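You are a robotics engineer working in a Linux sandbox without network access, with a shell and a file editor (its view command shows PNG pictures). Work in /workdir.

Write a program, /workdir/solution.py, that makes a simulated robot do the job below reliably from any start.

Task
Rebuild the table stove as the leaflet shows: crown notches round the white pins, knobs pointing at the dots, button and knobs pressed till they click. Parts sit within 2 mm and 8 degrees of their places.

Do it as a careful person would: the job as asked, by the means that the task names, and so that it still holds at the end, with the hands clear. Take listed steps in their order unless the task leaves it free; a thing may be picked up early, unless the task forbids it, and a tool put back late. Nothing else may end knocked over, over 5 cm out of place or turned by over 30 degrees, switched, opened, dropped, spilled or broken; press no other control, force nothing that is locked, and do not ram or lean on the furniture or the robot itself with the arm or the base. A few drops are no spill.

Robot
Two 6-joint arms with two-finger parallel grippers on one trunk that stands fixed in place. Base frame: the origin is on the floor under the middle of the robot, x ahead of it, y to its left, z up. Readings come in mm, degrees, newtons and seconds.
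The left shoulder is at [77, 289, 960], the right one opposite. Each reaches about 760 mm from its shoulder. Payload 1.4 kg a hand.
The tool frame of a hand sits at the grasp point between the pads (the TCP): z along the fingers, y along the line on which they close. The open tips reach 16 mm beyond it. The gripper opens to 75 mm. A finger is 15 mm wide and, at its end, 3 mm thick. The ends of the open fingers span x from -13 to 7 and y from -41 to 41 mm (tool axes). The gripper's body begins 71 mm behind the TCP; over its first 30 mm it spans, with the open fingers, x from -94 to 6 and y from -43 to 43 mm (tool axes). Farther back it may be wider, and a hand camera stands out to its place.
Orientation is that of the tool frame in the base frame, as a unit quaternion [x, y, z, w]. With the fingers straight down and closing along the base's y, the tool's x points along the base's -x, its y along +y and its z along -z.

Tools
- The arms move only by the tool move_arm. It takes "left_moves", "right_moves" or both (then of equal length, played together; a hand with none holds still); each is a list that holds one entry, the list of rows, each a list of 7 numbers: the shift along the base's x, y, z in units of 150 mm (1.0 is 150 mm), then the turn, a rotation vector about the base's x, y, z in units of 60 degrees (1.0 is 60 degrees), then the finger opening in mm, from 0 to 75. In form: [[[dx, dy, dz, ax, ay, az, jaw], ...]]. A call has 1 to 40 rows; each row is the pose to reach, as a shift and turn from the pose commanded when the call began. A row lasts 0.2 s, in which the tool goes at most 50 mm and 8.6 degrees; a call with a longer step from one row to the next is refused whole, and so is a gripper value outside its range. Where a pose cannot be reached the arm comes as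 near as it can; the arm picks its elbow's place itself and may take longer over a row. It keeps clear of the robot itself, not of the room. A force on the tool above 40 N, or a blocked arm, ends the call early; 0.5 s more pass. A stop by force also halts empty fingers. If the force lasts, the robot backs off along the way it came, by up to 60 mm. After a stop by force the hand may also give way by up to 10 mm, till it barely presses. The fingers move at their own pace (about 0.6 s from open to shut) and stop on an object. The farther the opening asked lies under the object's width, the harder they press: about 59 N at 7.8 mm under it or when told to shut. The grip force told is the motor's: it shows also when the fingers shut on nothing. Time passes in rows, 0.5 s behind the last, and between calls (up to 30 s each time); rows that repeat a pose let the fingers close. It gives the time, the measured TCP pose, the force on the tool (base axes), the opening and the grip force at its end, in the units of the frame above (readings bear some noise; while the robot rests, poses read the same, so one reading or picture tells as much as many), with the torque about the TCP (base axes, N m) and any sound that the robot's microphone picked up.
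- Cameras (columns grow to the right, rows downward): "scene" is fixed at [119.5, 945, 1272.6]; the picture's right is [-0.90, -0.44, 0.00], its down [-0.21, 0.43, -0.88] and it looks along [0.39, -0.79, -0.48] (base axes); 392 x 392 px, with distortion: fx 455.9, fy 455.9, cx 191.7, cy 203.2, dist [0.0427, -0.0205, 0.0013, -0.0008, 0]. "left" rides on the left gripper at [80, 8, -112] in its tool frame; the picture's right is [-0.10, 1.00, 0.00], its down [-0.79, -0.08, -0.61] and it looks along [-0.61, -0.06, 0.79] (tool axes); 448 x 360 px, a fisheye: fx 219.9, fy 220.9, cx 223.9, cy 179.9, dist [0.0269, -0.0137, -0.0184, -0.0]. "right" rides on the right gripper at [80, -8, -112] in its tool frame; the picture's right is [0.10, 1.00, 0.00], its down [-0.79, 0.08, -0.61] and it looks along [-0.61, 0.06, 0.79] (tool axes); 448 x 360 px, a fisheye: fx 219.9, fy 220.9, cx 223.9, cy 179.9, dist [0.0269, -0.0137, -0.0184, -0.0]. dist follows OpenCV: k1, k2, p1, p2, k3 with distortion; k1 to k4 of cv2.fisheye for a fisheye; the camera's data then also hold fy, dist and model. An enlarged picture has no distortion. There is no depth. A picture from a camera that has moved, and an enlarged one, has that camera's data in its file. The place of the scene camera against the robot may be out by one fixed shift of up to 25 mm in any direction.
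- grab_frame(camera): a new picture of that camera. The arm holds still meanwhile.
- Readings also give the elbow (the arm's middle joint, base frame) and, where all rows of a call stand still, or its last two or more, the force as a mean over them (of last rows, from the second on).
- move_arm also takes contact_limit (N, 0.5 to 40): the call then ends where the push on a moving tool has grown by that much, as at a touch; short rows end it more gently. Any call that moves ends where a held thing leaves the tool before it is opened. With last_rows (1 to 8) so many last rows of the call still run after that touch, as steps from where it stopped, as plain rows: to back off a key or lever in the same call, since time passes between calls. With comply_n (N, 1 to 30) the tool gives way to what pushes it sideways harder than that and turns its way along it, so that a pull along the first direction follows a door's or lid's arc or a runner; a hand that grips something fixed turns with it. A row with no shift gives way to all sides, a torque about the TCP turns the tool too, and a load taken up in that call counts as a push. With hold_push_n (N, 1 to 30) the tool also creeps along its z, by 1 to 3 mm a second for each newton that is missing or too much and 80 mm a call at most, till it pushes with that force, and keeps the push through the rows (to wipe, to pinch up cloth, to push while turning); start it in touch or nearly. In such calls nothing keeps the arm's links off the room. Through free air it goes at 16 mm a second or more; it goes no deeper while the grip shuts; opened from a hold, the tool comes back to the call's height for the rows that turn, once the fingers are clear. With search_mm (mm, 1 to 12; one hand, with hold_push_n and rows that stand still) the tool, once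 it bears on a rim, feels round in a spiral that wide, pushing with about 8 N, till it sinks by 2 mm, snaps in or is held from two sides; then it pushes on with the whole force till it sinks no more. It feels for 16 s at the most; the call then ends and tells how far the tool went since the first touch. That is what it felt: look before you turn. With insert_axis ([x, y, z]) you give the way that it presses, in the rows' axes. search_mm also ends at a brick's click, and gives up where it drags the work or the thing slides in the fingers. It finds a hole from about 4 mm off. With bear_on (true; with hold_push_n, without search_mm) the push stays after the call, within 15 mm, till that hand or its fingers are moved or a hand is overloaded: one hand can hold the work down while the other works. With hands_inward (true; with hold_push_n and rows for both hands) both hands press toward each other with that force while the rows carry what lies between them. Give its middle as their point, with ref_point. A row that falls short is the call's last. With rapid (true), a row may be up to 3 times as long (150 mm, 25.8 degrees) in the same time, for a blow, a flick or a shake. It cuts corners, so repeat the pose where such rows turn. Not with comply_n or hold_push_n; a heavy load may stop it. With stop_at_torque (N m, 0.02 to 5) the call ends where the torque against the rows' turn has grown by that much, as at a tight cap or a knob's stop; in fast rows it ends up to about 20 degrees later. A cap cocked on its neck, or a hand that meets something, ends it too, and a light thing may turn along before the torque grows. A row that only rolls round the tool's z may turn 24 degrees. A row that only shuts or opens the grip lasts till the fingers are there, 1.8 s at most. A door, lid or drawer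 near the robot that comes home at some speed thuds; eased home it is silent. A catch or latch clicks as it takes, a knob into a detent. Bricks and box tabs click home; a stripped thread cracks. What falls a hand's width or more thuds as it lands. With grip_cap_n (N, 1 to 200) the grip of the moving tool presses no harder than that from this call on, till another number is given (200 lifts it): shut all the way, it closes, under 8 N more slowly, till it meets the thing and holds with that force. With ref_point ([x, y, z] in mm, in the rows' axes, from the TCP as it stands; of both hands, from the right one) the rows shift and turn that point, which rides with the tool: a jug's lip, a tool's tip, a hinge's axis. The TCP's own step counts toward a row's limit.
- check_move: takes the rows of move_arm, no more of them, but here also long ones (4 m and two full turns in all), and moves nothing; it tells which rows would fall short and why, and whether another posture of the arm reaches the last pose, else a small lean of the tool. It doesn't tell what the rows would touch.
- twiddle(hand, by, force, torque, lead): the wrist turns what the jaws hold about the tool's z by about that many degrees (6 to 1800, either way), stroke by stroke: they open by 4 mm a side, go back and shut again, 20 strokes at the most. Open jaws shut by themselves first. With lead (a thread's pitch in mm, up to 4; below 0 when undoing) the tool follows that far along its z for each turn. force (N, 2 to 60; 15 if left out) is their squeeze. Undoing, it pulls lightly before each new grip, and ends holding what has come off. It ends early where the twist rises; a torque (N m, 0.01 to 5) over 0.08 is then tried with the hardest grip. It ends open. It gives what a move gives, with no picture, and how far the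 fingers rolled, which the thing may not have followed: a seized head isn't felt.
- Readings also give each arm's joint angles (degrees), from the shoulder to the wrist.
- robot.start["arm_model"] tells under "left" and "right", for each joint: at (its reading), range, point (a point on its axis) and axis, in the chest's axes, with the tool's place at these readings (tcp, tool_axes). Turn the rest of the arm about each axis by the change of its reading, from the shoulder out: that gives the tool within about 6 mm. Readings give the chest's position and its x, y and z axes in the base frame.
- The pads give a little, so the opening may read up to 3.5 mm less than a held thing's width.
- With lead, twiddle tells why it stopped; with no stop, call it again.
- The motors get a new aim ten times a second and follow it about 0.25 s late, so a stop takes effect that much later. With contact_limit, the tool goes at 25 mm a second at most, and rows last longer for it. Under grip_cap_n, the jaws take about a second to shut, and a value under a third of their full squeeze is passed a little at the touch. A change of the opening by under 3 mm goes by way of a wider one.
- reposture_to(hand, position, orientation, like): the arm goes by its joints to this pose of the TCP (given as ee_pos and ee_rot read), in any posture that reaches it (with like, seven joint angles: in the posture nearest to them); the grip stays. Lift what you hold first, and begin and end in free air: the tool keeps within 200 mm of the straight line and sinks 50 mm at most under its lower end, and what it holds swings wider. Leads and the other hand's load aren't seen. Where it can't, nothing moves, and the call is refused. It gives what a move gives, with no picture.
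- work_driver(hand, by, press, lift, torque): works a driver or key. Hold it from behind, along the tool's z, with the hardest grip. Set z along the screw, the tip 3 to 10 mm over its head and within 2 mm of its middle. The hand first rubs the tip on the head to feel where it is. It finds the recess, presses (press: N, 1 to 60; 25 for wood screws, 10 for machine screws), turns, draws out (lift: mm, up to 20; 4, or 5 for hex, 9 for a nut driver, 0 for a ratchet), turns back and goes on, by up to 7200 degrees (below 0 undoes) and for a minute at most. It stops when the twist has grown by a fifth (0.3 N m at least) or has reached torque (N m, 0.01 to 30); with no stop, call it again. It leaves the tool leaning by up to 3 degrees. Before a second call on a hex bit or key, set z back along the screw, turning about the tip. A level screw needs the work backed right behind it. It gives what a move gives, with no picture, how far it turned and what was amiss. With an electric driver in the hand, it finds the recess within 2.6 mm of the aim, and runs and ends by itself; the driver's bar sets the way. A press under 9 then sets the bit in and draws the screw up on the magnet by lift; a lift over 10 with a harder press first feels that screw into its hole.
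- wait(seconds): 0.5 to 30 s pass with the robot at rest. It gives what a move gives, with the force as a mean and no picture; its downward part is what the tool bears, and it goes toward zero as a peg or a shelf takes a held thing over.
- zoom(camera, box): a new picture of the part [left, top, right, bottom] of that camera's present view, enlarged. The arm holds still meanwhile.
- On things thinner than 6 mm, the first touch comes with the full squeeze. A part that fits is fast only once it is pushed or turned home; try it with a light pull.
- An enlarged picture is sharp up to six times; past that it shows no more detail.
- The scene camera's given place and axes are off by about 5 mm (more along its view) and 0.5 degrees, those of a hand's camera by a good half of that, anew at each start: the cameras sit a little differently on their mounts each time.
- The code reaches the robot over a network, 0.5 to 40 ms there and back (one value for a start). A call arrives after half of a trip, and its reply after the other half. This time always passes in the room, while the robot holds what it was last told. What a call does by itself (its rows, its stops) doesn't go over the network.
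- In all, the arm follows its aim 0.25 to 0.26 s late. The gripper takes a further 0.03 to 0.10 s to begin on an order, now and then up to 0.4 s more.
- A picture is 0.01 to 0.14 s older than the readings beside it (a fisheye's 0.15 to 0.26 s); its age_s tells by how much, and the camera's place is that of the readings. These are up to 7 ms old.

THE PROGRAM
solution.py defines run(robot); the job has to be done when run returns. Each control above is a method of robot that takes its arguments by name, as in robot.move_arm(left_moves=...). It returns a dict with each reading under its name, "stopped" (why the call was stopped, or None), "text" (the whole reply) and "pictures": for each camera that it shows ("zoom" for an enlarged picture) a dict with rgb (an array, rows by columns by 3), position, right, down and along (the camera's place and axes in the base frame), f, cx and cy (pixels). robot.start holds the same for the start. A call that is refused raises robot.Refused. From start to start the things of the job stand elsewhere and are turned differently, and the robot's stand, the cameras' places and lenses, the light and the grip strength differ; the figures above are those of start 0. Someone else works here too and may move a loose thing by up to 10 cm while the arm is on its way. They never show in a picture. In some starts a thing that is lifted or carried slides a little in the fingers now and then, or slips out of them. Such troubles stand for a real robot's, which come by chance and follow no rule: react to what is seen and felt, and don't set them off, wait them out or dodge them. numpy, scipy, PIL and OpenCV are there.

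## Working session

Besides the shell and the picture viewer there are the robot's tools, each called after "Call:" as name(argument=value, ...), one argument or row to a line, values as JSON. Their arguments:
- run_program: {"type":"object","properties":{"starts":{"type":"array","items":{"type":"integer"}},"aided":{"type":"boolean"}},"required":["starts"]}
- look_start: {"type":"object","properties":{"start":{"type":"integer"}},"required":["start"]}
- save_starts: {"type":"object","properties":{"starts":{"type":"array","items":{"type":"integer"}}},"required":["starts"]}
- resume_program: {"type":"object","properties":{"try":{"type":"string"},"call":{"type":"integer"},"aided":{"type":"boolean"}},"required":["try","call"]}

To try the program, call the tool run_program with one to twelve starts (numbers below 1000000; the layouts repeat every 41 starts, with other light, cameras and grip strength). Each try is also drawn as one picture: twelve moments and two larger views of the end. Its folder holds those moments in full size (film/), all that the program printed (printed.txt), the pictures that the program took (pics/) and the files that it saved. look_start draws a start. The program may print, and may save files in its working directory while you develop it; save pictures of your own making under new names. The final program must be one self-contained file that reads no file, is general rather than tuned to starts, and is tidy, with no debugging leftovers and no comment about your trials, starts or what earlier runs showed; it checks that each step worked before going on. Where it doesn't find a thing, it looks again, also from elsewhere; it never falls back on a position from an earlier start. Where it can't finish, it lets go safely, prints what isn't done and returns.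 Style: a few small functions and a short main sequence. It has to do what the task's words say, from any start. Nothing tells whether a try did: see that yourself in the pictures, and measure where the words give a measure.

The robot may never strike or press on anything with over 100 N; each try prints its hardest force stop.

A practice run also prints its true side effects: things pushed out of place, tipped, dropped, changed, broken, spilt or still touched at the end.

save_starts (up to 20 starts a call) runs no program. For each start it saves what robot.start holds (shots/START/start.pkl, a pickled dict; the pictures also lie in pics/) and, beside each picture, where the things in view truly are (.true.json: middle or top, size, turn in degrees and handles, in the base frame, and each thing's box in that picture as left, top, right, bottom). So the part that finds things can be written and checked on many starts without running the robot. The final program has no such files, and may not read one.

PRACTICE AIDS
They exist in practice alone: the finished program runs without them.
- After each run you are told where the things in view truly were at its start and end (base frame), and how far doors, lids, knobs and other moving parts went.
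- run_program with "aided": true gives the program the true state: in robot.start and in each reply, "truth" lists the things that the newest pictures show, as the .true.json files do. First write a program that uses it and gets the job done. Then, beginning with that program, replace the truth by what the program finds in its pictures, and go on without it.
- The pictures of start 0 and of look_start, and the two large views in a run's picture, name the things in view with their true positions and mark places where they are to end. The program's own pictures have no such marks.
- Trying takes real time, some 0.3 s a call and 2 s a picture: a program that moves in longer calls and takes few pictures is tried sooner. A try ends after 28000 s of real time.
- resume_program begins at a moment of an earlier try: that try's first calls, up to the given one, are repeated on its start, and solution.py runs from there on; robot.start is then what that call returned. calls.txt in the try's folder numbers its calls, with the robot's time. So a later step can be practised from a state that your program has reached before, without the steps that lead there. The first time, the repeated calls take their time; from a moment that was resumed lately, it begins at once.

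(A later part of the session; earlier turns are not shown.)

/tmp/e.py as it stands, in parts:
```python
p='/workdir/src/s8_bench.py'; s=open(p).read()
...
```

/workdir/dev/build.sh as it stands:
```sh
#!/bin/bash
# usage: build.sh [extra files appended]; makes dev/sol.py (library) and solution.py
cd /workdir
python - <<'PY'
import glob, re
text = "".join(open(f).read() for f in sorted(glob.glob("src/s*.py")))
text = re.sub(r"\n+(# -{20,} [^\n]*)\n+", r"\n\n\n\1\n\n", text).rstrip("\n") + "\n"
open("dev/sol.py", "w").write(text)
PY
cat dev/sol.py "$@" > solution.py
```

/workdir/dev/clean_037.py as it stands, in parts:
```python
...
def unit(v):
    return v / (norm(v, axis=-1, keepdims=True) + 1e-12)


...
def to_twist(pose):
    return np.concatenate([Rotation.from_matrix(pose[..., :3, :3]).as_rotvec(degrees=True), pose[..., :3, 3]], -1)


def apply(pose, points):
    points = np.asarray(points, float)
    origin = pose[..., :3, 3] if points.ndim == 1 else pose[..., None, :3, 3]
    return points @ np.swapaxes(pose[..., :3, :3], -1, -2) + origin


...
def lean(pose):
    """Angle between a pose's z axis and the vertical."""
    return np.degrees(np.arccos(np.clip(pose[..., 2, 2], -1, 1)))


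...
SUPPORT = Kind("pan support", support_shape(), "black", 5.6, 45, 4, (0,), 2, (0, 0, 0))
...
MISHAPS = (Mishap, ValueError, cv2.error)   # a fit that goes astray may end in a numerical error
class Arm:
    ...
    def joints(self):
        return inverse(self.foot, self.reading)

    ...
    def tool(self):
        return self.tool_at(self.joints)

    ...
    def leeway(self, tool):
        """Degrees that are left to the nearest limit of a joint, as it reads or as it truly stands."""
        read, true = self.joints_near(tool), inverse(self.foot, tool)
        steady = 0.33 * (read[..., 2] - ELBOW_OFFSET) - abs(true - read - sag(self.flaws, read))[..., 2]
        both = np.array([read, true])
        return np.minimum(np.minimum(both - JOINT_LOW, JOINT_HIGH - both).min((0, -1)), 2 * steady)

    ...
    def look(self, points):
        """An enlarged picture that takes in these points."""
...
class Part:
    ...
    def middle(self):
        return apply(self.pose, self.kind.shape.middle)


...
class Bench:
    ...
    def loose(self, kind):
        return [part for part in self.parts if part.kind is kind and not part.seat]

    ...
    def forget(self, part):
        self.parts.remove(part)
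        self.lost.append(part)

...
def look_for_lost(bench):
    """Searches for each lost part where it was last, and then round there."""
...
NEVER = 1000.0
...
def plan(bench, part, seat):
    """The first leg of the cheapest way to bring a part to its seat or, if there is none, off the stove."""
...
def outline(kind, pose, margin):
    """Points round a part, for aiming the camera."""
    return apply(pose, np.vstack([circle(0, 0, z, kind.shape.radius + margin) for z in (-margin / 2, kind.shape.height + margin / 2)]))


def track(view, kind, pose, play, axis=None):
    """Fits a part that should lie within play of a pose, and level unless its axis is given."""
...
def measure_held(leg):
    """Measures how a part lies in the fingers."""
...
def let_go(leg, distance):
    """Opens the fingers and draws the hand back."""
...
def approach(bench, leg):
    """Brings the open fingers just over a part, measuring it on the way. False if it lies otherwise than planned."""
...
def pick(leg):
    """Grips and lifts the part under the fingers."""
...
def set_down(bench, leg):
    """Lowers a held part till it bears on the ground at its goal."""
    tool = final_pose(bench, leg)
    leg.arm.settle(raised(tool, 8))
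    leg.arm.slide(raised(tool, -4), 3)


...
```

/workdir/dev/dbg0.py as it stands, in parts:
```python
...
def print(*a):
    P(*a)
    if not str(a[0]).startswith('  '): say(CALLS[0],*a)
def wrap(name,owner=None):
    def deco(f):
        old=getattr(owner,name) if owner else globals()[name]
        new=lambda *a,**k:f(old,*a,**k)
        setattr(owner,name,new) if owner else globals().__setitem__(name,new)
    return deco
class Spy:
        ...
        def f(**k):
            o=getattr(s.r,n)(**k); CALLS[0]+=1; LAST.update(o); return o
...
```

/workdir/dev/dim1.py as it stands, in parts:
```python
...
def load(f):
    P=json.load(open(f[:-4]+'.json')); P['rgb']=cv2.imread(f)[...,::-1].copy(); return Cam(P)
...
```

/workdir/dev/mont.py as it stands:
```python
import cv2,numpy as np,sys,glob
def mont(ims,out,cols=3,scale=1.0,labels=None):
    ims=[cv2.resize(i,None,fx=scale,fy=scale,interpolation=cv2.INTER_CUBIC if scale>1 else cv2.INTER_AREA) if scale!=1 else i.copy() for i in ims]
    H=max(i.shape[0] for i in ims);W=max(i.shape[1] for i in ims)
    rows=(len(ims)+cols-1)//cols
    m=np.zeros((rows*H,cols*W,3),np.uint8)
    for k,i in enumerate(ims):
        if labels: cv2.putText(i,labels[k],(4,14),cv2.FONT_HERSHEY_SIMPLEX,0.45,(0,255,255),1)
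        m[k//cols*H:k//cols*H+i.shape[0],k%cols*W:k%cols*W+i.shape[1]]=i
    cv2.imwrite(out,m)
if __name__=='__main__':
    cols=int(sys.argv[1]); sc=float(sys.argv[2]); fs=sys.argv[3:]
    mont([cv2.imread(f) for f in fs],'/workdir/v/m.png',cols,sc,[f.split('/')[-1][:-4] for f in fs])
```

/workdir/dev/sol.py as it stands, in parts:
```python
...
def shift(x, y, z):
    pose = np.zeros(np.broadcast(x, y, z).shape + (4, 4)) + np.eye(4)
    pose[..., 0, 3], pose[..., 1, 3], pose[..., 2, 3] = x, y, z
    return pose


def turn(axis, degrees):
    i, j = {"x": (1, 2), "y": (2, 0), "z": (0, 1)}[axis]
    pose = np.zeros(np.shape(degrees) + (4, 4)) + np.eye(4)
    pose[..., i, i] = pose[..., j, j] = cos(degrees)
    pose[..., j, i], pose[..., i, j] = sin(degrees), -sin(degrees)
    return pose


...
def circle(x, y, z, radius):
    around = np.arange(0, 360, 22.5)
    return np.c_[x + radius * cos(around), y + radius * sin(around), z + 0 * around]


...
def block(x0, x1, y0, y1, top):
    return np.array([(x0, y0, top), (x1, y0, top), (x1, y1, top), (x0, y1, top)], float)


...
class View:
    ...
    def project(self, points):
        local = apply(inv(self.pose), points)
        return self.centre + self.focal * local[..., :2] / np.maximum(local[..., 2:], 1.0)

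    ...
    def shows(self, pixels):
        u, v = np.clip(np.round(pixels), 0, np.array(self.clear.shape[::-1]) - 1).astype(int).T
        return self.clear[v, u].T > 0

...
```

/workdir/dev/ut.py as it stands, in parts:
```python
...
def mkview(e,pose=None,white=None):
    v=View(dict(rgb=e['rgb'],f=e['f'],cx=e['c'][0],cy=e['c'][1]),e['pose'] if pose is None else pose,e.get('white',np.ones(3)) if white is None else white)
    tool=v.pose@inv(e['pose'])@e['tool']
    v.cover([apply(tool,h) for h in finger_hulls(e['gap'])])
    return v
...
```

View /workdir/v/m.png

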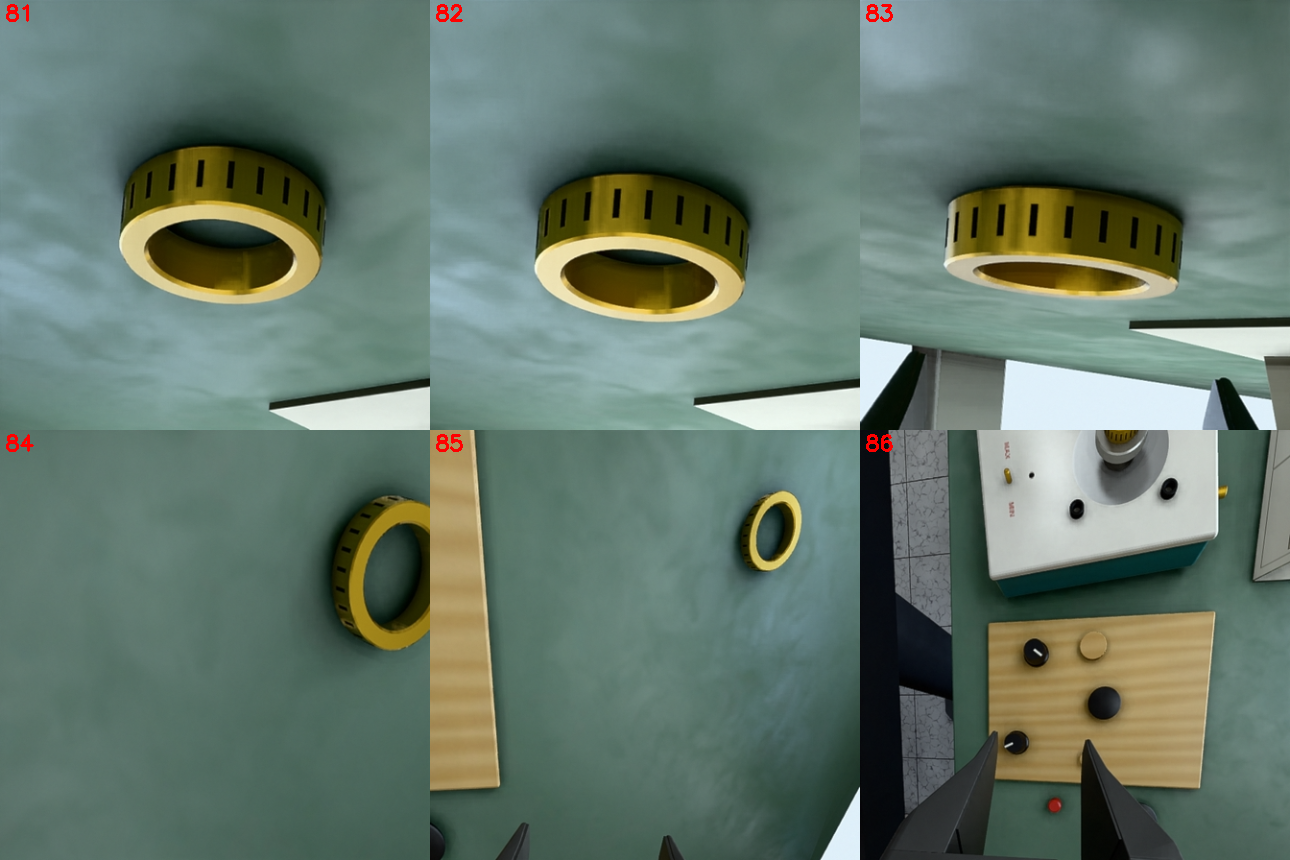

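```bash
cd /workdir
cat > dev/dbg6.py <<'EOF'


# ---- experiment: only the farthest parts are picked and put back
@wrap('set_jaw',Arm)
def _(old,self,opening,*a,**k):
    if opening==0 and CUR:
        leg=CUR[0]; kind=leg.part.kind
        v=self.look(outline(kind,leg.part.pose,12)); f=track(v,kind,leg.part.pose,8)
        want=leg.part.pose@leg.grip; ahead=unit(self.tool[:3,2]*[1,1,0])
        pin=apply(self.tool,kind.pinch); mid=apply(f.pose,[0,0,kind.waist])
        print('before shutting v%d: tool-target %s; pinch beyond axis %.1f, above waist %.1f, aside %.1f; joints %s leeway %.1f'%(v.n,(self.tool-want)[:3,3].round(1),(pin-mid)@ahead,(pin-mid)[2],(pin-mid)@self.tool[:3,1],self.joints.round(),self.leeway(self.tool)))
    r=old(self,opening,*a,**k)
    if opening==0: print('gap %.1f'%self.gap)
    return r
CUR=[]
def farness(p): return np.hypot(p.middle[0]-60,abs(p.middle[1])-300)
def rebuild(bench):
    kind=max((p for p in bench.parts if p.kind is not SUPPORT),key=farness).kind
    for n in range(2):
        look_for_lost(bench)
        if not bench.loose(kind): print('lost'); return
        part=max(bench.loose(kind),key=farness); seat=[s for s in bench.seats if s.kind is kind][0]
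        leg=plan(bench,part,seat); CUR[:]=[leg]
        pin=apply(leg.grip,kind.pinch)
        print(kind.name,part.middle.round(),'far %.0f'%farness(part),leg.way,'cost %.1f tilt %.0f'%(leg.cost,180-lean(leg.grip)),'beyond %.1f z %.1f'%(pin[:2]@unit(leg.grip[:2,2]),pin[2]),'camera','low' if leg.grip[2,0]<0 else 'high','c',leg.arm.flaws[16:].round())
        if leg.cost>=NEVER: return
        try:
            if not approach(bench,leg): print('lies otherwise'); continue
            leg.goal=part.pose; pick(leg); measure_held(leg); print('held off',to_twist(leg.grip@leg.held).round(1))
            set_down(bench,leg); let_go(leg,55)
            if n==0: return
        except MISHAPS as m:
            print('mishap',m); bench.forget(part); let_go(leg,25)
EOF
dev/build.sh dev/dbg0.py dev/dbg6.py; python - <<'EOF'
import pickle,numpy as np
t=pickle.load(open('/workdir/dev/truths.pkl','rb')); print(type(t),len(t))
EOF
ls shots | tr '\n' ' '; ls shots/0 shots/0/pics; head -c 600 shots/0/pics/000_scene.true.json
```

```text
<class 'dict'> 31
0 1 10 11 12 13 14 15 16 17 18 19 2 20 21 22 23 24 25 26 27 28 29 3 30 4 5 6 7 8 9 shots/0:
pics
start.pkl

shots/0/pics:
000_left.json
000_left.png
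000_left.true.json
000_right.json
000_right.png
000_right.true.json
000_scene.json
000_scene.png
000_scene.true.json
{"time_s": 0.0, "things": [{"name": "table stove", "centre": [561.0, 148.0, 784.0], "size": [360.0, 260.0, 89.0], "yaw": -90.0, "tilt": 0, "foot_top_z": [740.0, 829.0], "box": [74, 156, 245, 266]}, {"name": "large burner crown", "centre": [660.0, -123.0, 761.0], "size": [58.0, 58.0, 26.0], "yaw": 60.0, "tilt": 0, "foot_top_z": [748.0, 773.0], "box": [169, 153, 189, 161]}, {"name": "large flame ring", "centre": [397.0, -249.0, 750.0], "size": [42.0, 42.0, 11.0], "yaw": -180.0, "tilt": 12, "foot_top_z": [740.0, 760.0], "box": [273, 158, 289, 168]}, {"name": "large stove cap", "centre": [578.0, -
```

```bash
cd /workdir && python - <<'EOF'
import pickle,numpy as np
t=pickle.load(open('dev/truths.pkl','rb'))
rows=[]
for k,v in t.items():
    things=v.values() if isinstance(v,dict) else v
    for th in things:
        th=th if isinstance(th,list) else [th]
        for x in th:
            n=x['name']
            if 'board' in n or 'leaflet' in n or n=='table stove': continue
            c=x['centre']; rows.append((round(np.hypot(c[0]-60,abs(c[1])-300)),k,n,c))
for r in sorted(rows,reverse=True)[:12]: print(r)
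EOF
grep -h "LEG" runs/03[356]_start*/all.txt | awk '{for(i=1;i<=NF;i++) if($i=="tilt"){t=$(i+1);o=$(i+3)}; if(t>=40 && t<100) print $4,$5,$6,$7,t,o}' | sort | uniq -c | sort -k1nr | head -30
```

```text
(699, 0, 'small stove cap', [747.0, -171.0, 746.0])
(697, 19, 'small stove cap', [747.0, -183.0, 746.0])
(691, 14, 'small burner crown', [735.0, -152.0, 753.0])
(686, 18, 'small stove cap', [709.0, -77.0, 746.0])
(684, 30, 'small stove cap', [708.0, -80.0, 746.0])
(674, 7, 'small flame ring', [723.0, -181.0, 745.0])
(671, 24, 'small burner crown', [730.0, -268.0, 753.0])
(670, 6, 'stove pan support', [706.0, 477.0, 775.0])
(669, 20, 'small burner crown', [727.0, -254.0, 753.0])
(668, 13, 'small burner crown', [720.0, -194.0, 753.0])
(667, 24, 'large flame ring', [709.0, -147.0, 753.0])
(665, 25, 'stove pan support', [692.0, 506.0, 771.0])
      7 stop pan support left 45 60
      7 stop small cap right 50 0
      5 stop pan support left 40 60
      4 stop large cap right 40 0
      4 stop large crown right 40 0
      3 stop small cap right 52 5
      3 stop small cap right 54 5
      3 stop small crown right 40 0
      2 stop large cap right 45 0
      2 stop large flame ring 45 0
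      2 stop pan support left 60 60
      2 stop small crown right 45 0
      2 stop small crown right 50 0
      2 stop small flame ring 40 0
      2 turn button right cost 50 0
      1 seat pan support left 45 60
      1 seat small cap left 40 0
      1 seat small crown left 40 0
      1 seat small flame ring 40 0
      1 seat small flame ring 40 5
      1 seat small flame ring 42 5
      1 stop large crown right 45 0
      1 stop large crown right 55 0
      1 stop pan support left 65 60
      1 stop small cap right 40 0
      1 stop small cap right 50 5
      1 stop small crown right 55 0
      1 stop small flame ring 50 0
```

Call:
run_program(
  starts=[36,77,0,19,18,37],
  aided=true,
)

```text
start 36: the program ran to its end; ended at 241 s after 116 calls; force stops 0; side effects: none; picture: runs/038_start36/film.png
truly, at the start (base frame, mm): table stove middle [401.0, 181.0, 784.0], turned -85.0 degrees; large burner crown middle [535.0, -119.0, 761.0], turned -67.0 degrees; large flame ring middle [711.0, -120.0, 745.0], turned -89.0 degrees; large stove cap middle [478.0, -303.0, 746.0], turned 49.0 degrees; stove pan support middle [507.0, 495.0, 775.0], turned 88.0 degrees; small burner crown middle [510.0, -220.0, 761.0], turned -160.0 degrees; small flame ring middle [284.0, -281.0, 745.0], turned -29.0 degrees; small stove cap middle [427.0, -146.0, 754.0], turned 61.0 degrees; stove pan support middle [272.0, 505.0, 775.0], turned -27.0 degrees; stove knob middle [335.0, -80.0, 758.0], turned -127.0 degrees; stove knob middle [309.0, -200.0, 758.0], turned 116.0 degrees; spark button middle [365.0, -288.0, 748.0], turned 125.0 degrees; burner board middle [410.0, -145.0, 747.0], turned -90.0 degrees
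truly, at the end (base frame, mm): table stove middle [401.0, 181.0, 784.0], turned -85.0 degrees; large burner crown middle [535.0, -119.0, 761.0], turned -67.0 degrees; large flame ring middle [710.0, -119.0, 745.0], turned -89.0 degrees; large stove cap middle [478.0, -303.0, 746.0], turned 49.0 degrees; stove pan support middle [507.0, 495.0, 775.0], turned 88.0 degrees; small burner crown middle [510.0, -220.0, 761.0], turned -160.0 degrees; small flame ring middle [284.0, -281.0, 745.0], turned -29.0 degrees; small stove cap middle [427.0, -146.0, 754.0], turned 61.0 degrees; stove pan support middle [272.0, 505.0, 775.0], turned -27.0 degrees; stove knob middle [335.0, -80.0, 758.0], turned -127.0 degrees; stove knob middle [309.0, -200.0, 758.0], turned 116.0 degrees; spark button middle [365.0, -288.0, 748.0], turned 125.0 degrees; burner board middle [410.0, -145.0, 747.0], turned -90.0 degrees; stove leaflet middle [692.0, 206.0, 873.0], turned -91.0 degrees; support board middle [396.0, 495.0, 744.0], turned -90.0 degrees
103 large flame ring [ 708. -121.  746.] far 672 stop cost 22.4 tilt 52 beyond -5.0 z 9.2 camera low c [-4. -0. -4.]
114 before shutting v48: tool-target [0.1 1.2 0.2]; pinch beyond axis -4.9, above waist 3.0, aside 0.2; joints [ 10.  85.  27.  24.  29. -24.] leeway -0.8
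115 gap 41.0
115 mishap a place is out of the arm's reach
116 The stove is not rebuilt: a place is out of the arm's reach
116 END calls 116 pics 47 real 287 cpu 32

start 77: the program ran to its end; ended at 259 s after 128 calls; force stops 0; side effects: none; picture: runs/038_start77/film.png
truly, at the start (base frame, mm): table stove middle [401.0, 181.0, 784.0], turned -85.0 degrees; large burner crown middle [535.0, -119.0, 761.0], turned -67.0 degrees; large flame ring middle [711.0, -120.0, 745.0], turned -89.0 degrees; large stove cap middle [478.0, -303.0, 746.0], turned 49.0 degrees; stove pan support middle [507.0, 495.0, 775.0], turned 88.0 degrees; small burner crown middle [510.0, -220.0, 761.0], turned -160.0 degrees; small flame ring middle [284.0, -281.0, 745.0], turned -29.0 degrees; small stove cap middle [427.0, -146.0, 754.0], turned 61.0 degrees; stove pan support middle [272.0, 505.0, 775.0], turned -27.0 degrees; stove knob middle [335.0, -80.0, 758.0], turned -127.0 degrees; stove knob middle [309.0, -200.0, 758.0], turned 116.0 degrees; spark button middle [365.0, -288.0, 748.0], turned 125.0 degrees; burner board middle [410.0, -145.0, 747.0], turned -90.0 degrees
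truly, at the end (base frame, mm): table stove middle [401.0, 181.0, 784.0], turned -85.0 degrees; large burner crown middle [535.0, -119.0, 761.0], turned -67.0 degrees; large flame ring middle [713.0, -121.0, 745.0], turned -88.0 degrees; large stove cap middle [478.0, -303.0, 746.0], turned 49.0 degrees; stove pan support middle [507.0, 495.0, 775.0], turned 88.0 degrees; small burner crown middle [510.0, -220.0, 761.0], turned -160.0 degrees; small flame ring middle [284.0, -281.0, 745.0], turned -29.0 degrees; small stove cap middle [427.0, -146.0, 754.0], turned 61.0 degrees; stove pan support middle [272.0, 505.0, 775.0], turned -27.0 degrees; stove knob middle [335.0, -80.0, 758.0], turned -127.0 degrees; stove knob middle [309.0, -200.0, 758.0], turned 116.0 degrees; spark button middle [365.0, -288.0, 748.0], turned 125.0 degrees; support board middle [396.0, 495.0, 744.0], turned -90.0 degrees; burner board middle [410.0, -145.0, 747.0], turned -90.0 degrees
104 large flame ring [ 710. -124.  746.] far 673 stop cost 21.7 tilt 52 beyond -5.0 z 9.2 camera low c [-8.  3.  1.]
117 before shutting v48: tool-target [-0.1 -0.7 -0.6]; pinch beyond axis -6.4, above waist 1.2, aside -0.4; joints [ 11.  78.  42.  12.  20. -16.] leeway 7.8
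118 gap 40.6
120 held off [ 0.1  0.1 -0.2  1.6  0.1  1.5]
128 Not done: small crown, large crown, small flame ring, large flame ring, small cap, large cap, pan support, pan support, knob, button, knob
128 END calls 128 pics 48 real 325 cpu 32

start 0: the program ran to its end; ended at 284 s after 138 calls; force stops 0; side effects: none; picture: runs/038_start0/film.png
truly, at the start (base frame, mm): table stove middle [561.0, 148.0, 784.0], turned -90.0 degrees; large burner crown middle [660.0, -123.0, 761.0], turned 60.0 degrees; large flame ring middle [397.0, -249.0, 750.0], turned -180.0 degrees; large stove cap middle [578.0, -338.0, 746.0], turned 42.0 degrees; stove pan support middle [670.0, 468.0, 771.0], turned -28.0 degrees; small burner crown middle [660.0, -270.0, 761.0], turned -160.0 degrees; small flame ring middle [411.0, -311.0, 750.0], turned -135.0 degrees; small stove cap middle [747.0, -171.0, 746.0], turned 129.0 degrees; stove pan support middle [459.0, 513.0, 771.0], turned 162.0 degrees; stove knob middle [489.0, -94.0, 758.0], turned 75.0 degrees; stove knob middle [375.0, -112.0, 750.0], turned 27.0 degrees; spark button middle [504.0, -220.0, 756.0], turned -169.0 degrees; burner board middle [560.0, -195.0, 747.0], turned -90.0 degrees
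truly, at the end (base frame, mm): table stove middle [561.0, 148.0, 784.0], turned -90.0 degrees; large burner crown middle [660.0, -123.0, 761.0], turned 60.0 degrees; large flame ring middle [397.0, -249.0, 750.0], turned -180.0 degrees; large stove cap middle [578.0, -338.0, 746.0], turned 42.0 degrees; stove pan support middle [670.0, 468.0, 771.0], turned -28.0 degrees; small burner crown middle [660.0, -270.0, 761.0], turned -160.0 degrees; small flame ring middle [411.0, -311.0, 750.0], turned -135.0 degrees; small stove cap middle [748.0, -174.0, 746.0], turned 128.0 degrees; stove pan support middle [459.0, 513.0, 771.0], turned 162.0 degrees; stove knob middle [489.0, -94.0, 758.0], turned 75.0 degrees; stove knob middle [375.0, -112.0, 750.0], turned 27.0 degrees; spark button middle [504.0, -220.0, 756.0], turned -169.0 degrees; support board middle [544.0, 430.0, 744.0], turned -90.0 degrees
100 small cap [ 746. -173.  746.] far 698 stop cost 26.3 tilt 52 beyond -5.0 z 10.5 camera low c [-0.  1.  1.]
114 mishap the fingers missed the small cap
118 small cap [ 744. -174.  746.] far 696 stop cost 23.7 tilt 52 beyond -5.0 z 9.2 camera low c [-0.  1.  1.]
128 before shutting v51: tool-target [-0.6  0.3  1. ]; pinch beyond axis -5.8, above waist 2.7, aside -1.0; joints [11. 81. 37. 10. -1.  2.] leeway 8.1
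129 gap 40.5
131 held off [ 0.6  0.9  0.1  0.5 -0.6 -1. ]
138 Not done: small crown, large crown, small flame ring, large flame ring, small cap, large cap, pan support, pan support, knob, button, knob
138 END calls 138 pics 50 real 341 cpu 34

start 19: the program ran to its end; ended at 248 s after 118 calls; force stops 0; side effects: none; picture: runs/038_start19/film.png
truly, at the start (base frame, mm): table stove middle [554.0, 185.0, 784.0], turned -178.0 degrees; large burner crown middle [662.0, -169.0, 761.0], turned -86.0 degrees; large flame ring middle [541.0, -368.0, 745.0], turned -73.0 degrees; large stove cap middle [588.0, -292.0, 754.0], turned 167.0 degrees; stove pan support middle [686.0, 479.0, 771.0], turned 142.0 degrees; small burner crown middle [679.0, -315.0, 753.0], turned 165.0 degrees; small flame ring middle [425.0, -297.0, 753.0], turned -179.0 degrees; small stove cap middle [747.0, -183.0, 746.0], turned -54.0 degrees; stove pan support middle [448.0, 488.0, 771.0], turned -178.0 degrees; stove knob middle [416.0, -88.0, 758.0], turned 74.0 degrees; stove knob middle [410.0, -201.0, 758.0], turned -133.0 degrees; spark button middle [472.0, -225.0, 756.0], turned 72.0 degrees; burner board middle [554.0, -189.0, 747.0], turned -93.0 degrees
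truly, at the end (base frame, mm): table stove middle [554.0, 185.0, 784.0], turned -178.0 degrees; large burner crown middle [662.0, -169.0, 761.0], turned -86.0 degrees; large flame ring middle [541.0, -368.0, 745.0], turned -73.0 degrees; large stove cap middle [588.0, -292.0, 754.0], turned 167.0 degrees; stove pan support middle [686.0, 479.0, 771.0], turned 142.0 degrees; small burner crown middle [679.0, -315.0, 753.0], turned 165.0 degrees; small flame ring middle [425.0, -297.0, 753.0], turned -179.0 degrees; small stove cap middle [748.0, -181.0, 746.0], turned -53.0 degrees; stove pan support middle [448.0, 488.0, 771.0], turned -178.0 degrees; stove knob middle [416.0, -88.0, 758.0], turned 74.0 degrees; stove knob middle [410.0, -201.0, 758.0], turned -133.0 degrees; spark button middle [472.0, -225.0, 756.0], turned 72.0 degrees; burner board middle [554.0, -189.0, 747.0], turned -93.0 degrees; support board middle [568.0, 441.0, 744.0], turned -89.0 degrees
97 small cap [ 744. -183.  746.] far 694 stop cost 20.8 tilt 52 beyond -5.0 z 9.2 camera low c [ 9.  3. -3.]
109 before shutting v45: tool-target [-0.1  0.2 -2.3]; pinch beyond axis -5.7, above waist -0.2, aside 1.0; joints [10. 75. 49.  0.  2. -1.] leeway 7.9
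110 gap 40.4
112 held off [-0.6 -0.4  0.2 -0.3 -0.2  1.3]
118 Not done: large crown, small crown, large flame ring, small flame ring, large cap, small cap, pan support, pan support, knob, button, knob
118 END calls 118 pics 45 real 299 cpu 32

start 18: the program ran to its end; ended at 267 s after 127 calls; force stops 0; side effects: none; picture: runs/038_start18/film.png
truly, at the start (base frame, mm): table stove middle [522.0, 185.0, 784.0], turned 91.0 degrees; large burner crown middle [579.0, -88.0, 761.0], turned 110.0 degrees; large flame ring middle [390.0, -276.0, 749.0], turned -177.0 degrees; large stove cap middle [477.0, -73.0, 754.0], turned -120.0 degrees; stove pan support middle [604.0, 568.0, 771.0], turned 132.0 degrees; small burner crown middle [614.0, -320.0, 753.0], turned -111.0 degrees; small flame ring middle [583.0, -184.0, 753.0], turned 19.0 degrees; small stove cap middle [709.0, -77.0, 746.0], turned 143.0 degrees; stove pan support middle [398.0, 566.0, 771.0], turned 8.0 degrees; stove knob middle [391.0, -53.0, 758.0], turned -16.0 degrees; stove knob middle [324.0, -216.0, 750.0], turned -167.0 degrees; spark button middle [554.0, -286.0, 748.0], turned -67.0 degrees; burner board middle [510.0, -145.0, 747.0], turned -90.0 degrees
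truly, at the end (base frame, mm): table stove middle [522.0, 185.0, 784.0], turned 91.0 degrees; large burner crown middle [579.0, -88.0, 761.0], turned 110.0 degrees; large flame ring middle [390.0, -276.0, 749.0], turned -177.0 degrees; large stove cap middle [477.0, -73.0, 754.0], turned -120.0 degrees; stove pan support middle [604.0, 568.0, 771.0], turned 132.0 degrees; small burner crown middle [614.0, -320.0, 753.0], turned -111.0 degrees; small flame ring middle [583.0, -184.0, 753.0], turned 19.0 degrees; small stove cap middle [711.0, -79.0, 746.0], turned 144.0 degrees; stove pan support middle [398.0, 566.0, 771.0], turned 8.0 degrees; stove knob middle [391.0, -53.0, 758.0], turned -16.0 degrees; stove knob middle [324.0, -216.0, 750.0], turned -167.0 degrees; spark button middle [554.0, -286.0, 748.0], turned -67.0 degrees; support board middle [491.0, 492.0, 744.0], turned -90.0 degrees; burner board middle [510.0, -145.0, 747.0], turned -90.0 degrees
100 small cap [713. -79. 746.] far 689 stop cost 52.7 tilt 50 beyond -5.0 z 7.2 camera low c [1. 3. 4.]
117 before shutting v47: tool-target [ 0.4 -1.6  0.4]; pinch beyond axis -3.5, above waist 3.3, aside -0.7; joints [17. 76. 46.  6. 11. -7.] leeway 15.9
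118 gap 40.4
120 held off [ 0.8 -1.6  0.2 -1.4  0.6 -4.3]
127 Not done: large crown, small crown, large flame ring, small flame ring, large cap, small cap, pan support, pan support, knob, button, knob
127 END calls 127 pics 47 real 317 cpu 32

start 37: the program ran to its end; ended at 261 s after 130 calls; force stops 0; side effects: none; picture: runs/038_start37/film.png
truly, at the start (base frame, mm): table stove middle [503.0, 69.0, 784.0], turned -92.0 degrees; large burner crown middle [610.0, -173.0, 761.0], turned 60.0 degrees; large flame ring middle [459.0, -390.0, 745.0], turned -150.0 degrees; large stove cap middle [596.0, -407.0, 746.0], turned 36.0 degrees; stove pan support middle [628.0, 442.0, 771.0], turned 105.0 degrees; small burner crown middle [752.0, -276.0, 753.0], turned 104.0 degrees; small flame ring middle [404.0, -302.0, 753.0], turned 173.0 degrees; small stove cap middle [365.0, -385.0, 746.0], turned 3.0 degrees; stove pan support middle [405.0, 440.0, 771.0], turned 132.0 degrees; stove knob middle [401.0, -227.0, 758.0], turned 104.0 degrees; stove knob middle [454.0, -272.0, 758.0], turned 131.0 degrees; spark button middle [467.0, -334.0, 756.0], turned 153.0 degrees; burner board middle [510.0, -245.0, 747.0], turned -90.0 degrees
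truly, at the end (base frame, mm): table stove middle [503.0, 69.0, 784.0], turned -92.0 degrees; large burner crown middle [610.0, -173.0, 761.0], turned 60.0 degrees; large flame ring middle [459.0, -390.0, 745.0], turned -150.0 degrees; large stove cap middle [596.0, -407.0, 746.0], turned 36.0 degrees; stove pan support middle [628.0, 442.0, 771.0], turned 105.0 degrees; small burner crown middle [755.0, -276.0, 753.0], turned 104.0 degrees; small flame ring middle [404.0, -302.0, 753.0], turned 173.0 degrees; small stove cap middle [365.0, -385.0, 746.0], turned 3.0 degrees; stove pan support middle [405.0, 440.0, 771.0], turned 132.0 degrees; stove knob middle [401.0, -227.0, 758.0], turned 104.0 degrees; stove knob middle [454.0, -272.0, 758.0], turned 131.0 degrees; spark button middle [467.0, -334.0, 756.0], turned 153.0 degrees; burner board middle [510.0, -245.0, 747.0], turned -90.0 degrees; support board middle [517.0, 397.0, 744.0], turned -88.0 degrees
105 small crown [ 753. -279.  753.] far 693 stop cost 18.9 tilt 50 beyond 0.0 z 15.0 camera low c [ 0. -1.  1.]
120 before shutting v50: tool-target [0.7 0.2 1.9]; pinch beyond axis 1.2, above waist 2.7, aside 0.7; joints [ 3. 79. 37. 13. -4. -3.] leeway 7.5
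121 gap 46.4
123 held off [-0.3 -0.1 -0.1  1.8 -0.2 -2. ]
130 Not done: large crown, small crown, large flame ring, small flame ring, large cap, small cap, pan support, pan support, knob, button, knob
130 END calls 130 pics 50 real 326 cpu 34
```

```bash
cd /workdir && cat dev/t83.py | head -20; cat dev/ed.py; for s in 36 0 18; do echo == $s; sed -n '/far 6/,$p' runs/038_start$s/all.txt | cut -c1-220; done; python - <<'EOF'
import pickle,numpy as np
t=pickle.load(open('dev/truths.pkl','rb'))
for k,v in t.items():
    things=[x for th in (v.values() if isinstance(v,dict) else v) for x in (th if isinstance(th,list) else [th])]
    d={x['name']:x for x in things}
    if 'stove leaflet' in d: print(k,np.subtract(d['stove leaflet']['centre'],d['table stove']['centre'])[:2],d['stove leaflet']['size'],d['stove leaflet']['yaw'])
EOF
```

```text
from ut import *
K={k.name:k for k in KINDS}
ims=[];lab=[]
for a in sys.argv[2:]:
    s,i=a.split(':'); e=load(f'{sys.argv[1]}_start{s}')[int(i)]; v=mkview(e); f=max([f for f in e['fits'] if f[0]!='stove'],key=lambda f:f[2]); k=K[f[0]]
    ims.append(crop(draw(v,k.shape,f[1],3),v,outline(k,f[1],8),3,360)); lab.append('%s %.2f col %.2f'%(a,f[2],colour_share(v,k,f[1])))
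mont(ims,'/workdir/v/m.png',4,1,lab)
def sub(f,a,b):
    f='/workdir/'+f; s=open(f).read(); assert s.count(a)==1,(f,a,s.count(a)); open(f,'w').write(s.replace(a,b))
def between(f,a,b,new):
    f='/workdir/'+f; s=open(f).read(); i=s.index(a); j=s.index(b,i) if b else len(s); open(f,'w').write(s[:i]+new+s[j:])
== 36
 103  218 large flame ring [ 708. -121.  746.] far 672 stop cost 22.4 tilt 52 beyond -5.0 z 9.2 camera low c [-4. -0. -4.]
 106  228   v46 measure_loose 0.84 [ 0.   0.4 -0.   4.4  1.  -6.8]
 110  235   lower short -2.1 [-0.8 -0.3] F [ 1.  -0.1  0. ]
 111  235   v47 measure_loose 0.87 [0.  0.  0.  0.6 1.6 0. ]
 112  236   lower short 1.7 [ 0.7 -0.9] F [-0.3 -0.4 -0.1]
 114  238   v48 _ 0.77 [ 0.   0.1 -0.   0.4  1.  -0.7]
 114  238 before shutting v48: tool-target [0.1 1.2 0.2]; pinch beyond axis -4.9, above waist 3.0, aside 0.2; joints [ 10.  85.  27.  24.  29. -24.] leeway -0.8
 115  240 gap 41.0
 115  240   gap 41.0 off [-0.1  0.1 -0.  -0.8  0.   0.3]
 115  240 mishap a place is out of the arm's reach
 116  241 The stove is not rebuilt: a place is out of the arm's reach
 116  241 END calls 116 pics 47 real 287 cpu 32
== 0
 100  222 small cap [ 746. -173.  746.] far 698 stop cost 26.3 tilt 52 beyond -5.0 z 10.5 camera low c [-0.  1.  1.]
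 103  231   v45 measure_loose 0.69 [ 0.1 -0.3 -0.   1.   1.7 -3.5]
 108  238   v46 measure_loose 0.59 [ 0.2 -0.6  0.   0.2 -0.9  1. ]
 110  240   lower short 1.6 [ 1.7 -0.1] F [0.6 1.2 0.3]
 114  246   lower short 2.6 [1.8 0.5] F [-2.6 -1.6  0.5]
 114  246 mishap the fingers missed the small cap
 118  252 v47 [ 747. -172.  740.] small cap 0.79 [ 744. -174.  740.] tilt 1;
 118  252 small cap [ 744. -174.  746.] far 696 stop cost 23.7 tilt 52 beyond -5.0 z 9.2 camera low c [-0.  1.  1.]
 120  256   v49 measure_loose 0.70 [-0.  -1.2 -0.   4.3  0.2 -3.4]
 123  260   v50 measure_loose 0.57 [-0.   0.5 -0.  -0.2  0.3  0.2]
 126  264   lower short 2.4 [0.9 0.4] F [-2.1 -0.8 -0.1]
 128  266   v51 _ 0.58 [-0.   0.3 -0.   0.1  1.3  0.3]
 128  266 before shutting v51: tool-target [-0.6  0.3  1. ]; pinch beyond axis -5.8, above waist 2.7, aside -1.0; joints [11. 81. 37. 10. -1.  2.] leeway 8.1
 129  268 gap 40.5
 130  270   gap 40.5 off [ 0.2 -0.3  0.1 -1.3  1.1 -0.7]
 131  270   v52 measure_held 0.56 [ 0.3  1.2  0.   1.8 -1.6 -0.3]
 131  270 held off [ 0.6  0.9  0.1  0.5 -0.6 -1. ]
 138  284 Not done: small crown, large crown, small flame ring, large flame ring, small cap, large cap, pan support, pan support, knob, button, knob
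 138  284 END calls 138 pics 50 real 341 cpu 34
== 18
 100  222 small cap [713. -79. 746.] far 689 stop cost 52.7 tilt 50 beyond -5.0 z 7.2 camera low c [1. 3. 4.]
 103  233   v45 measure_loose 0.69 [-0.2  0.3  0.   4.  -1.2 -4.5]
 107  239   lower short 1.5 [0.2 0.2] F [-0.4 -0.3 -1. ]
 108  239   v46 measure_loose 0.62 [-0.4  0.9 -0.   0.8  0.7  1.8]
 112  244   lower short 3.3 [1.8 0.8] F [-3.8 -2.2  0.1]
 117  249   v47 _ 0.45 [-0.  -0.2  0.   1.5  1.7 -2.9]
 117  249 before shutting v47: tool-target [ 0.4 -1.6  0.4]; pinch beyond axis -3.5, above waist 3.3, aside -0.7; joints [17. 76. 46.  6. 11. -7.] leeway 15.9
 118  251 gap 40.4
 119  253   gap 40.4 off [-0.1  0.2  0.2 -0.2 -1.5 -0.9]
 120  253   v48 measure_held 0.50 [ 0.8 -1.9 -0.  -1.3  2.1 -3.4]
 120  253 held off [ 0.8 -1.6  0.2 -1.4  0.6 -4.3]
 127  267 Not done: large crown, small crown, large flame ring, small flame ring, large cap, small cap, pan support, pan support, knob, button, knob
 127  267 END calls 127 pics 47 real 317 cpu 32
1 [251. -14.] [420.0, 193.0, 265.0] -90.0
5 [272. -22.] [420.0, 193.0, 265.0] -87.0
8 [262. -17.] [420.0, 193.0, 265.0] -90.0
11 [247. -45.] [420.0, 193.0, 265.0] -90.0
15 [302. -45.] [420.0, 193.0, 265.0] -93.0
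22 [270. -17.] [420.0, 193.0, 265.0] -88.0
```

```bash
cd /workdir/dev && cat ut.py | head -40; grep -l "restore" t*.py | tail -3; grep -ho "stove leaflet middle[^;]*" ../runs/*/printed.txt 2>/dev/null | sort | uniq -c | head
```

```text
from sol import *
import pickle,sys,time,glob
from mont import mont
np.set_printoptions(precision=2, suppress=True, linewidth=170)
def load(run): return pickle.load(open(f'/workdir/runs/{run}/log.pkl','rb'))
def mkview(e,pose=None,white=None):
    v=View(dict(rgb=e['rgb'],f=e['f'],cx=e['c'][0],cy=e['c'][1]),e['pose'] if pose is None else pose,e.get('white',np.ones(3)) if white is None else white)
    tool=v.pose@inv(e['pose'])@e['tool']
    v.cover([apply(tool,h) for h in finger_hulls(e['gap'])])
    return v
def draw(v,shape,pose,scale=2,col=(255,0,255),im=None):
    if im is None: im=cv2.resize(v.rgb[...,::-1],None,fx=scale,fy=scale,interpolation=cv2.INTER_CUBIC)
    px=v.project(apply(pose,shape.edges(apply(inv(pose),v.eye))[:,:3]))
    for u in px[v.shows(px)]:
        u=np.round((u+.5)*scale-.5).astype(int); im[u[1]-(scale>1.5):u[1]+1+(scale>1.5),u[0]-(scale>1.5):u[0]+1+(scale>1.5)]=col
        if scale<=1.5: pass
    return im
def crop(im,v,pts,scale,size=600):
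    px=(v.project(pts)+.5)*scale; c=(px.min(0)+px.max(0))/2; h=max((px.max(0)-px.min(0)).max()/2*1.1,20)
    return cv2.resize(cv2.getRectSubPix(im,(int(2*h),int(2*h)),tuple(np.round(c).tolist())),(size,size),interpolation=cv2.INTER_NEAREST if 2*h<size else cv2.INTER_AREA)
t81.py
t82.py
t85.py
```

```bash
cd /workdir/dev && cat > t87.py <<'EOF'
from ut import *
import glob
seen={}
for f in sorted(glob.glob('/workdir/runs/038_start*/log.pkl')):
    L=pickle.load(open(f,'rb')); s=f.split('start')[1].split('/')[0]
    for e in L:
        for t in (e.get('truth') or []) if not isinstance(e.get('truth'),dict) else e['truth']['things']:
            if t['name'] in('stove leaflet','table stove'): seen.setdefault(s,{})[t['name']]=t
    print(s,seen[s].get('stove leaflet'), seen[s]['table stove']['centre'])
EOF
python t87.py
```

```text
0 {'name': 'stove leaflet', 'centre': [857.0, 107.0, 873.0], 'size': [420.0, 193.0, 265.0], 'yaw': -93.0, 'tilt': 0, 'foot_top_z': [740.0, 1005.0]} [561.0, 148.0, 784.0]
18 {'name': 'stove leaflet', 'centre': [800.0, 225.0, 873.0], 'size': [420.0, 193.0, 265.0], 'yaw': -98.0, 'tilt': 0, 'foot_top_z': [740.0, 1005.0]} [522.0, 185.0, 784.0]
19 {'name': 'stove leaflet', 'centre': [857.0, 106.0, 873.0], 'size': [420.0, 193.0, 265.0], 'yaw': -89.0, 'tilt': 0, 'foot_top_z': [740.0, 1005.0]} [554.0, 185.0, 784.0]
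36 {'name': 'stove leaflet', 'centre': [692.0, 206.0, 873.0], 'size': [420.0, 193.0, 265.0], 'yaw': -91.0, 'tilt': 0, 'foot_top_z': [740.0, 1005.0]} [401.0, 181.0, 784.0]
37 {'name': 'stove leaflet', 'centre': [780.0, 11.0, 873.0], 'size': [420.0, 193.0, 265.0], 'yaw': -91.0, 'tilt': 0, 'foot_top_z': [740.0, 1005.0]} [503.0, 69.0, 784.0]
77 {'name': 'stove leaflet', 'centre': [692.0, 206.0, 873.0], 'size': [420.0, 193.0, 265.0], 'yaw': -91.0, 'tilt': 0, 'foot_top_z': [740.0, 1005.0]} [401.0, 181.0, 784.0]
```

```bash
cd /workdir/dev && head -8 t85.py; cat > t88.py <<'EOF'
from ut import *
ims=[];lab=[]
for f in sorted(glob.glob('/workdir/runs/038_start*/log.pkl')):
    L=pickle.load(open(f,'rb')); s=f.split('start')[1].split('/')[0]
    lf=[t for e in L for t in (e.get('truth') or []) if t['name']=='stove leaflet'][0]
    pose=shift(*lf['centre'][:2],740)@turn('z',lf['yaw']+90)
    pts=apply(pose,[(-96+0.55*z,y,z) for y in range(-210,211,30) for z in (0,40,80)])
    sc=[(mkview(e).shows(mkview(e).project(pts)).mean(),i) for i,e in enumerate(L) if e['kind']=='look']
    for m,i in sorted(sc,reverse=True)[:2]:
        v=mkview(L[i]); im=v.rgb[...,::-1].copy()
        for u in v.project(apply(pose,block(-96,96,-210,210,0))): cv2.circle(im,tuple(np.clip(u,-999,999).astype(int).tolist()),3,(255,0,255),-1)
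        ims.append(im); lab.append('%s:%d %.2f %s'%(s,i,m,L[i]['tag']))
mont(ims,'/workdir/v/m.png',4,0.8,lab)
EOF
python t88.py
```

```text
# carrying ways, old and new, on logged states
from ut import *
import sol_035 as O
exec(open('dbg0.py').read().split("def restore")[1].split("@wrap")[0].join(["def restore",""]))
ims=[];lab=[];S=[]
for run in sys.argv[1:]:
    sts=[e for e in load(run) if e['kind']=='state' and len(e['parts'])==11]
    for st in sts[::2]:
```

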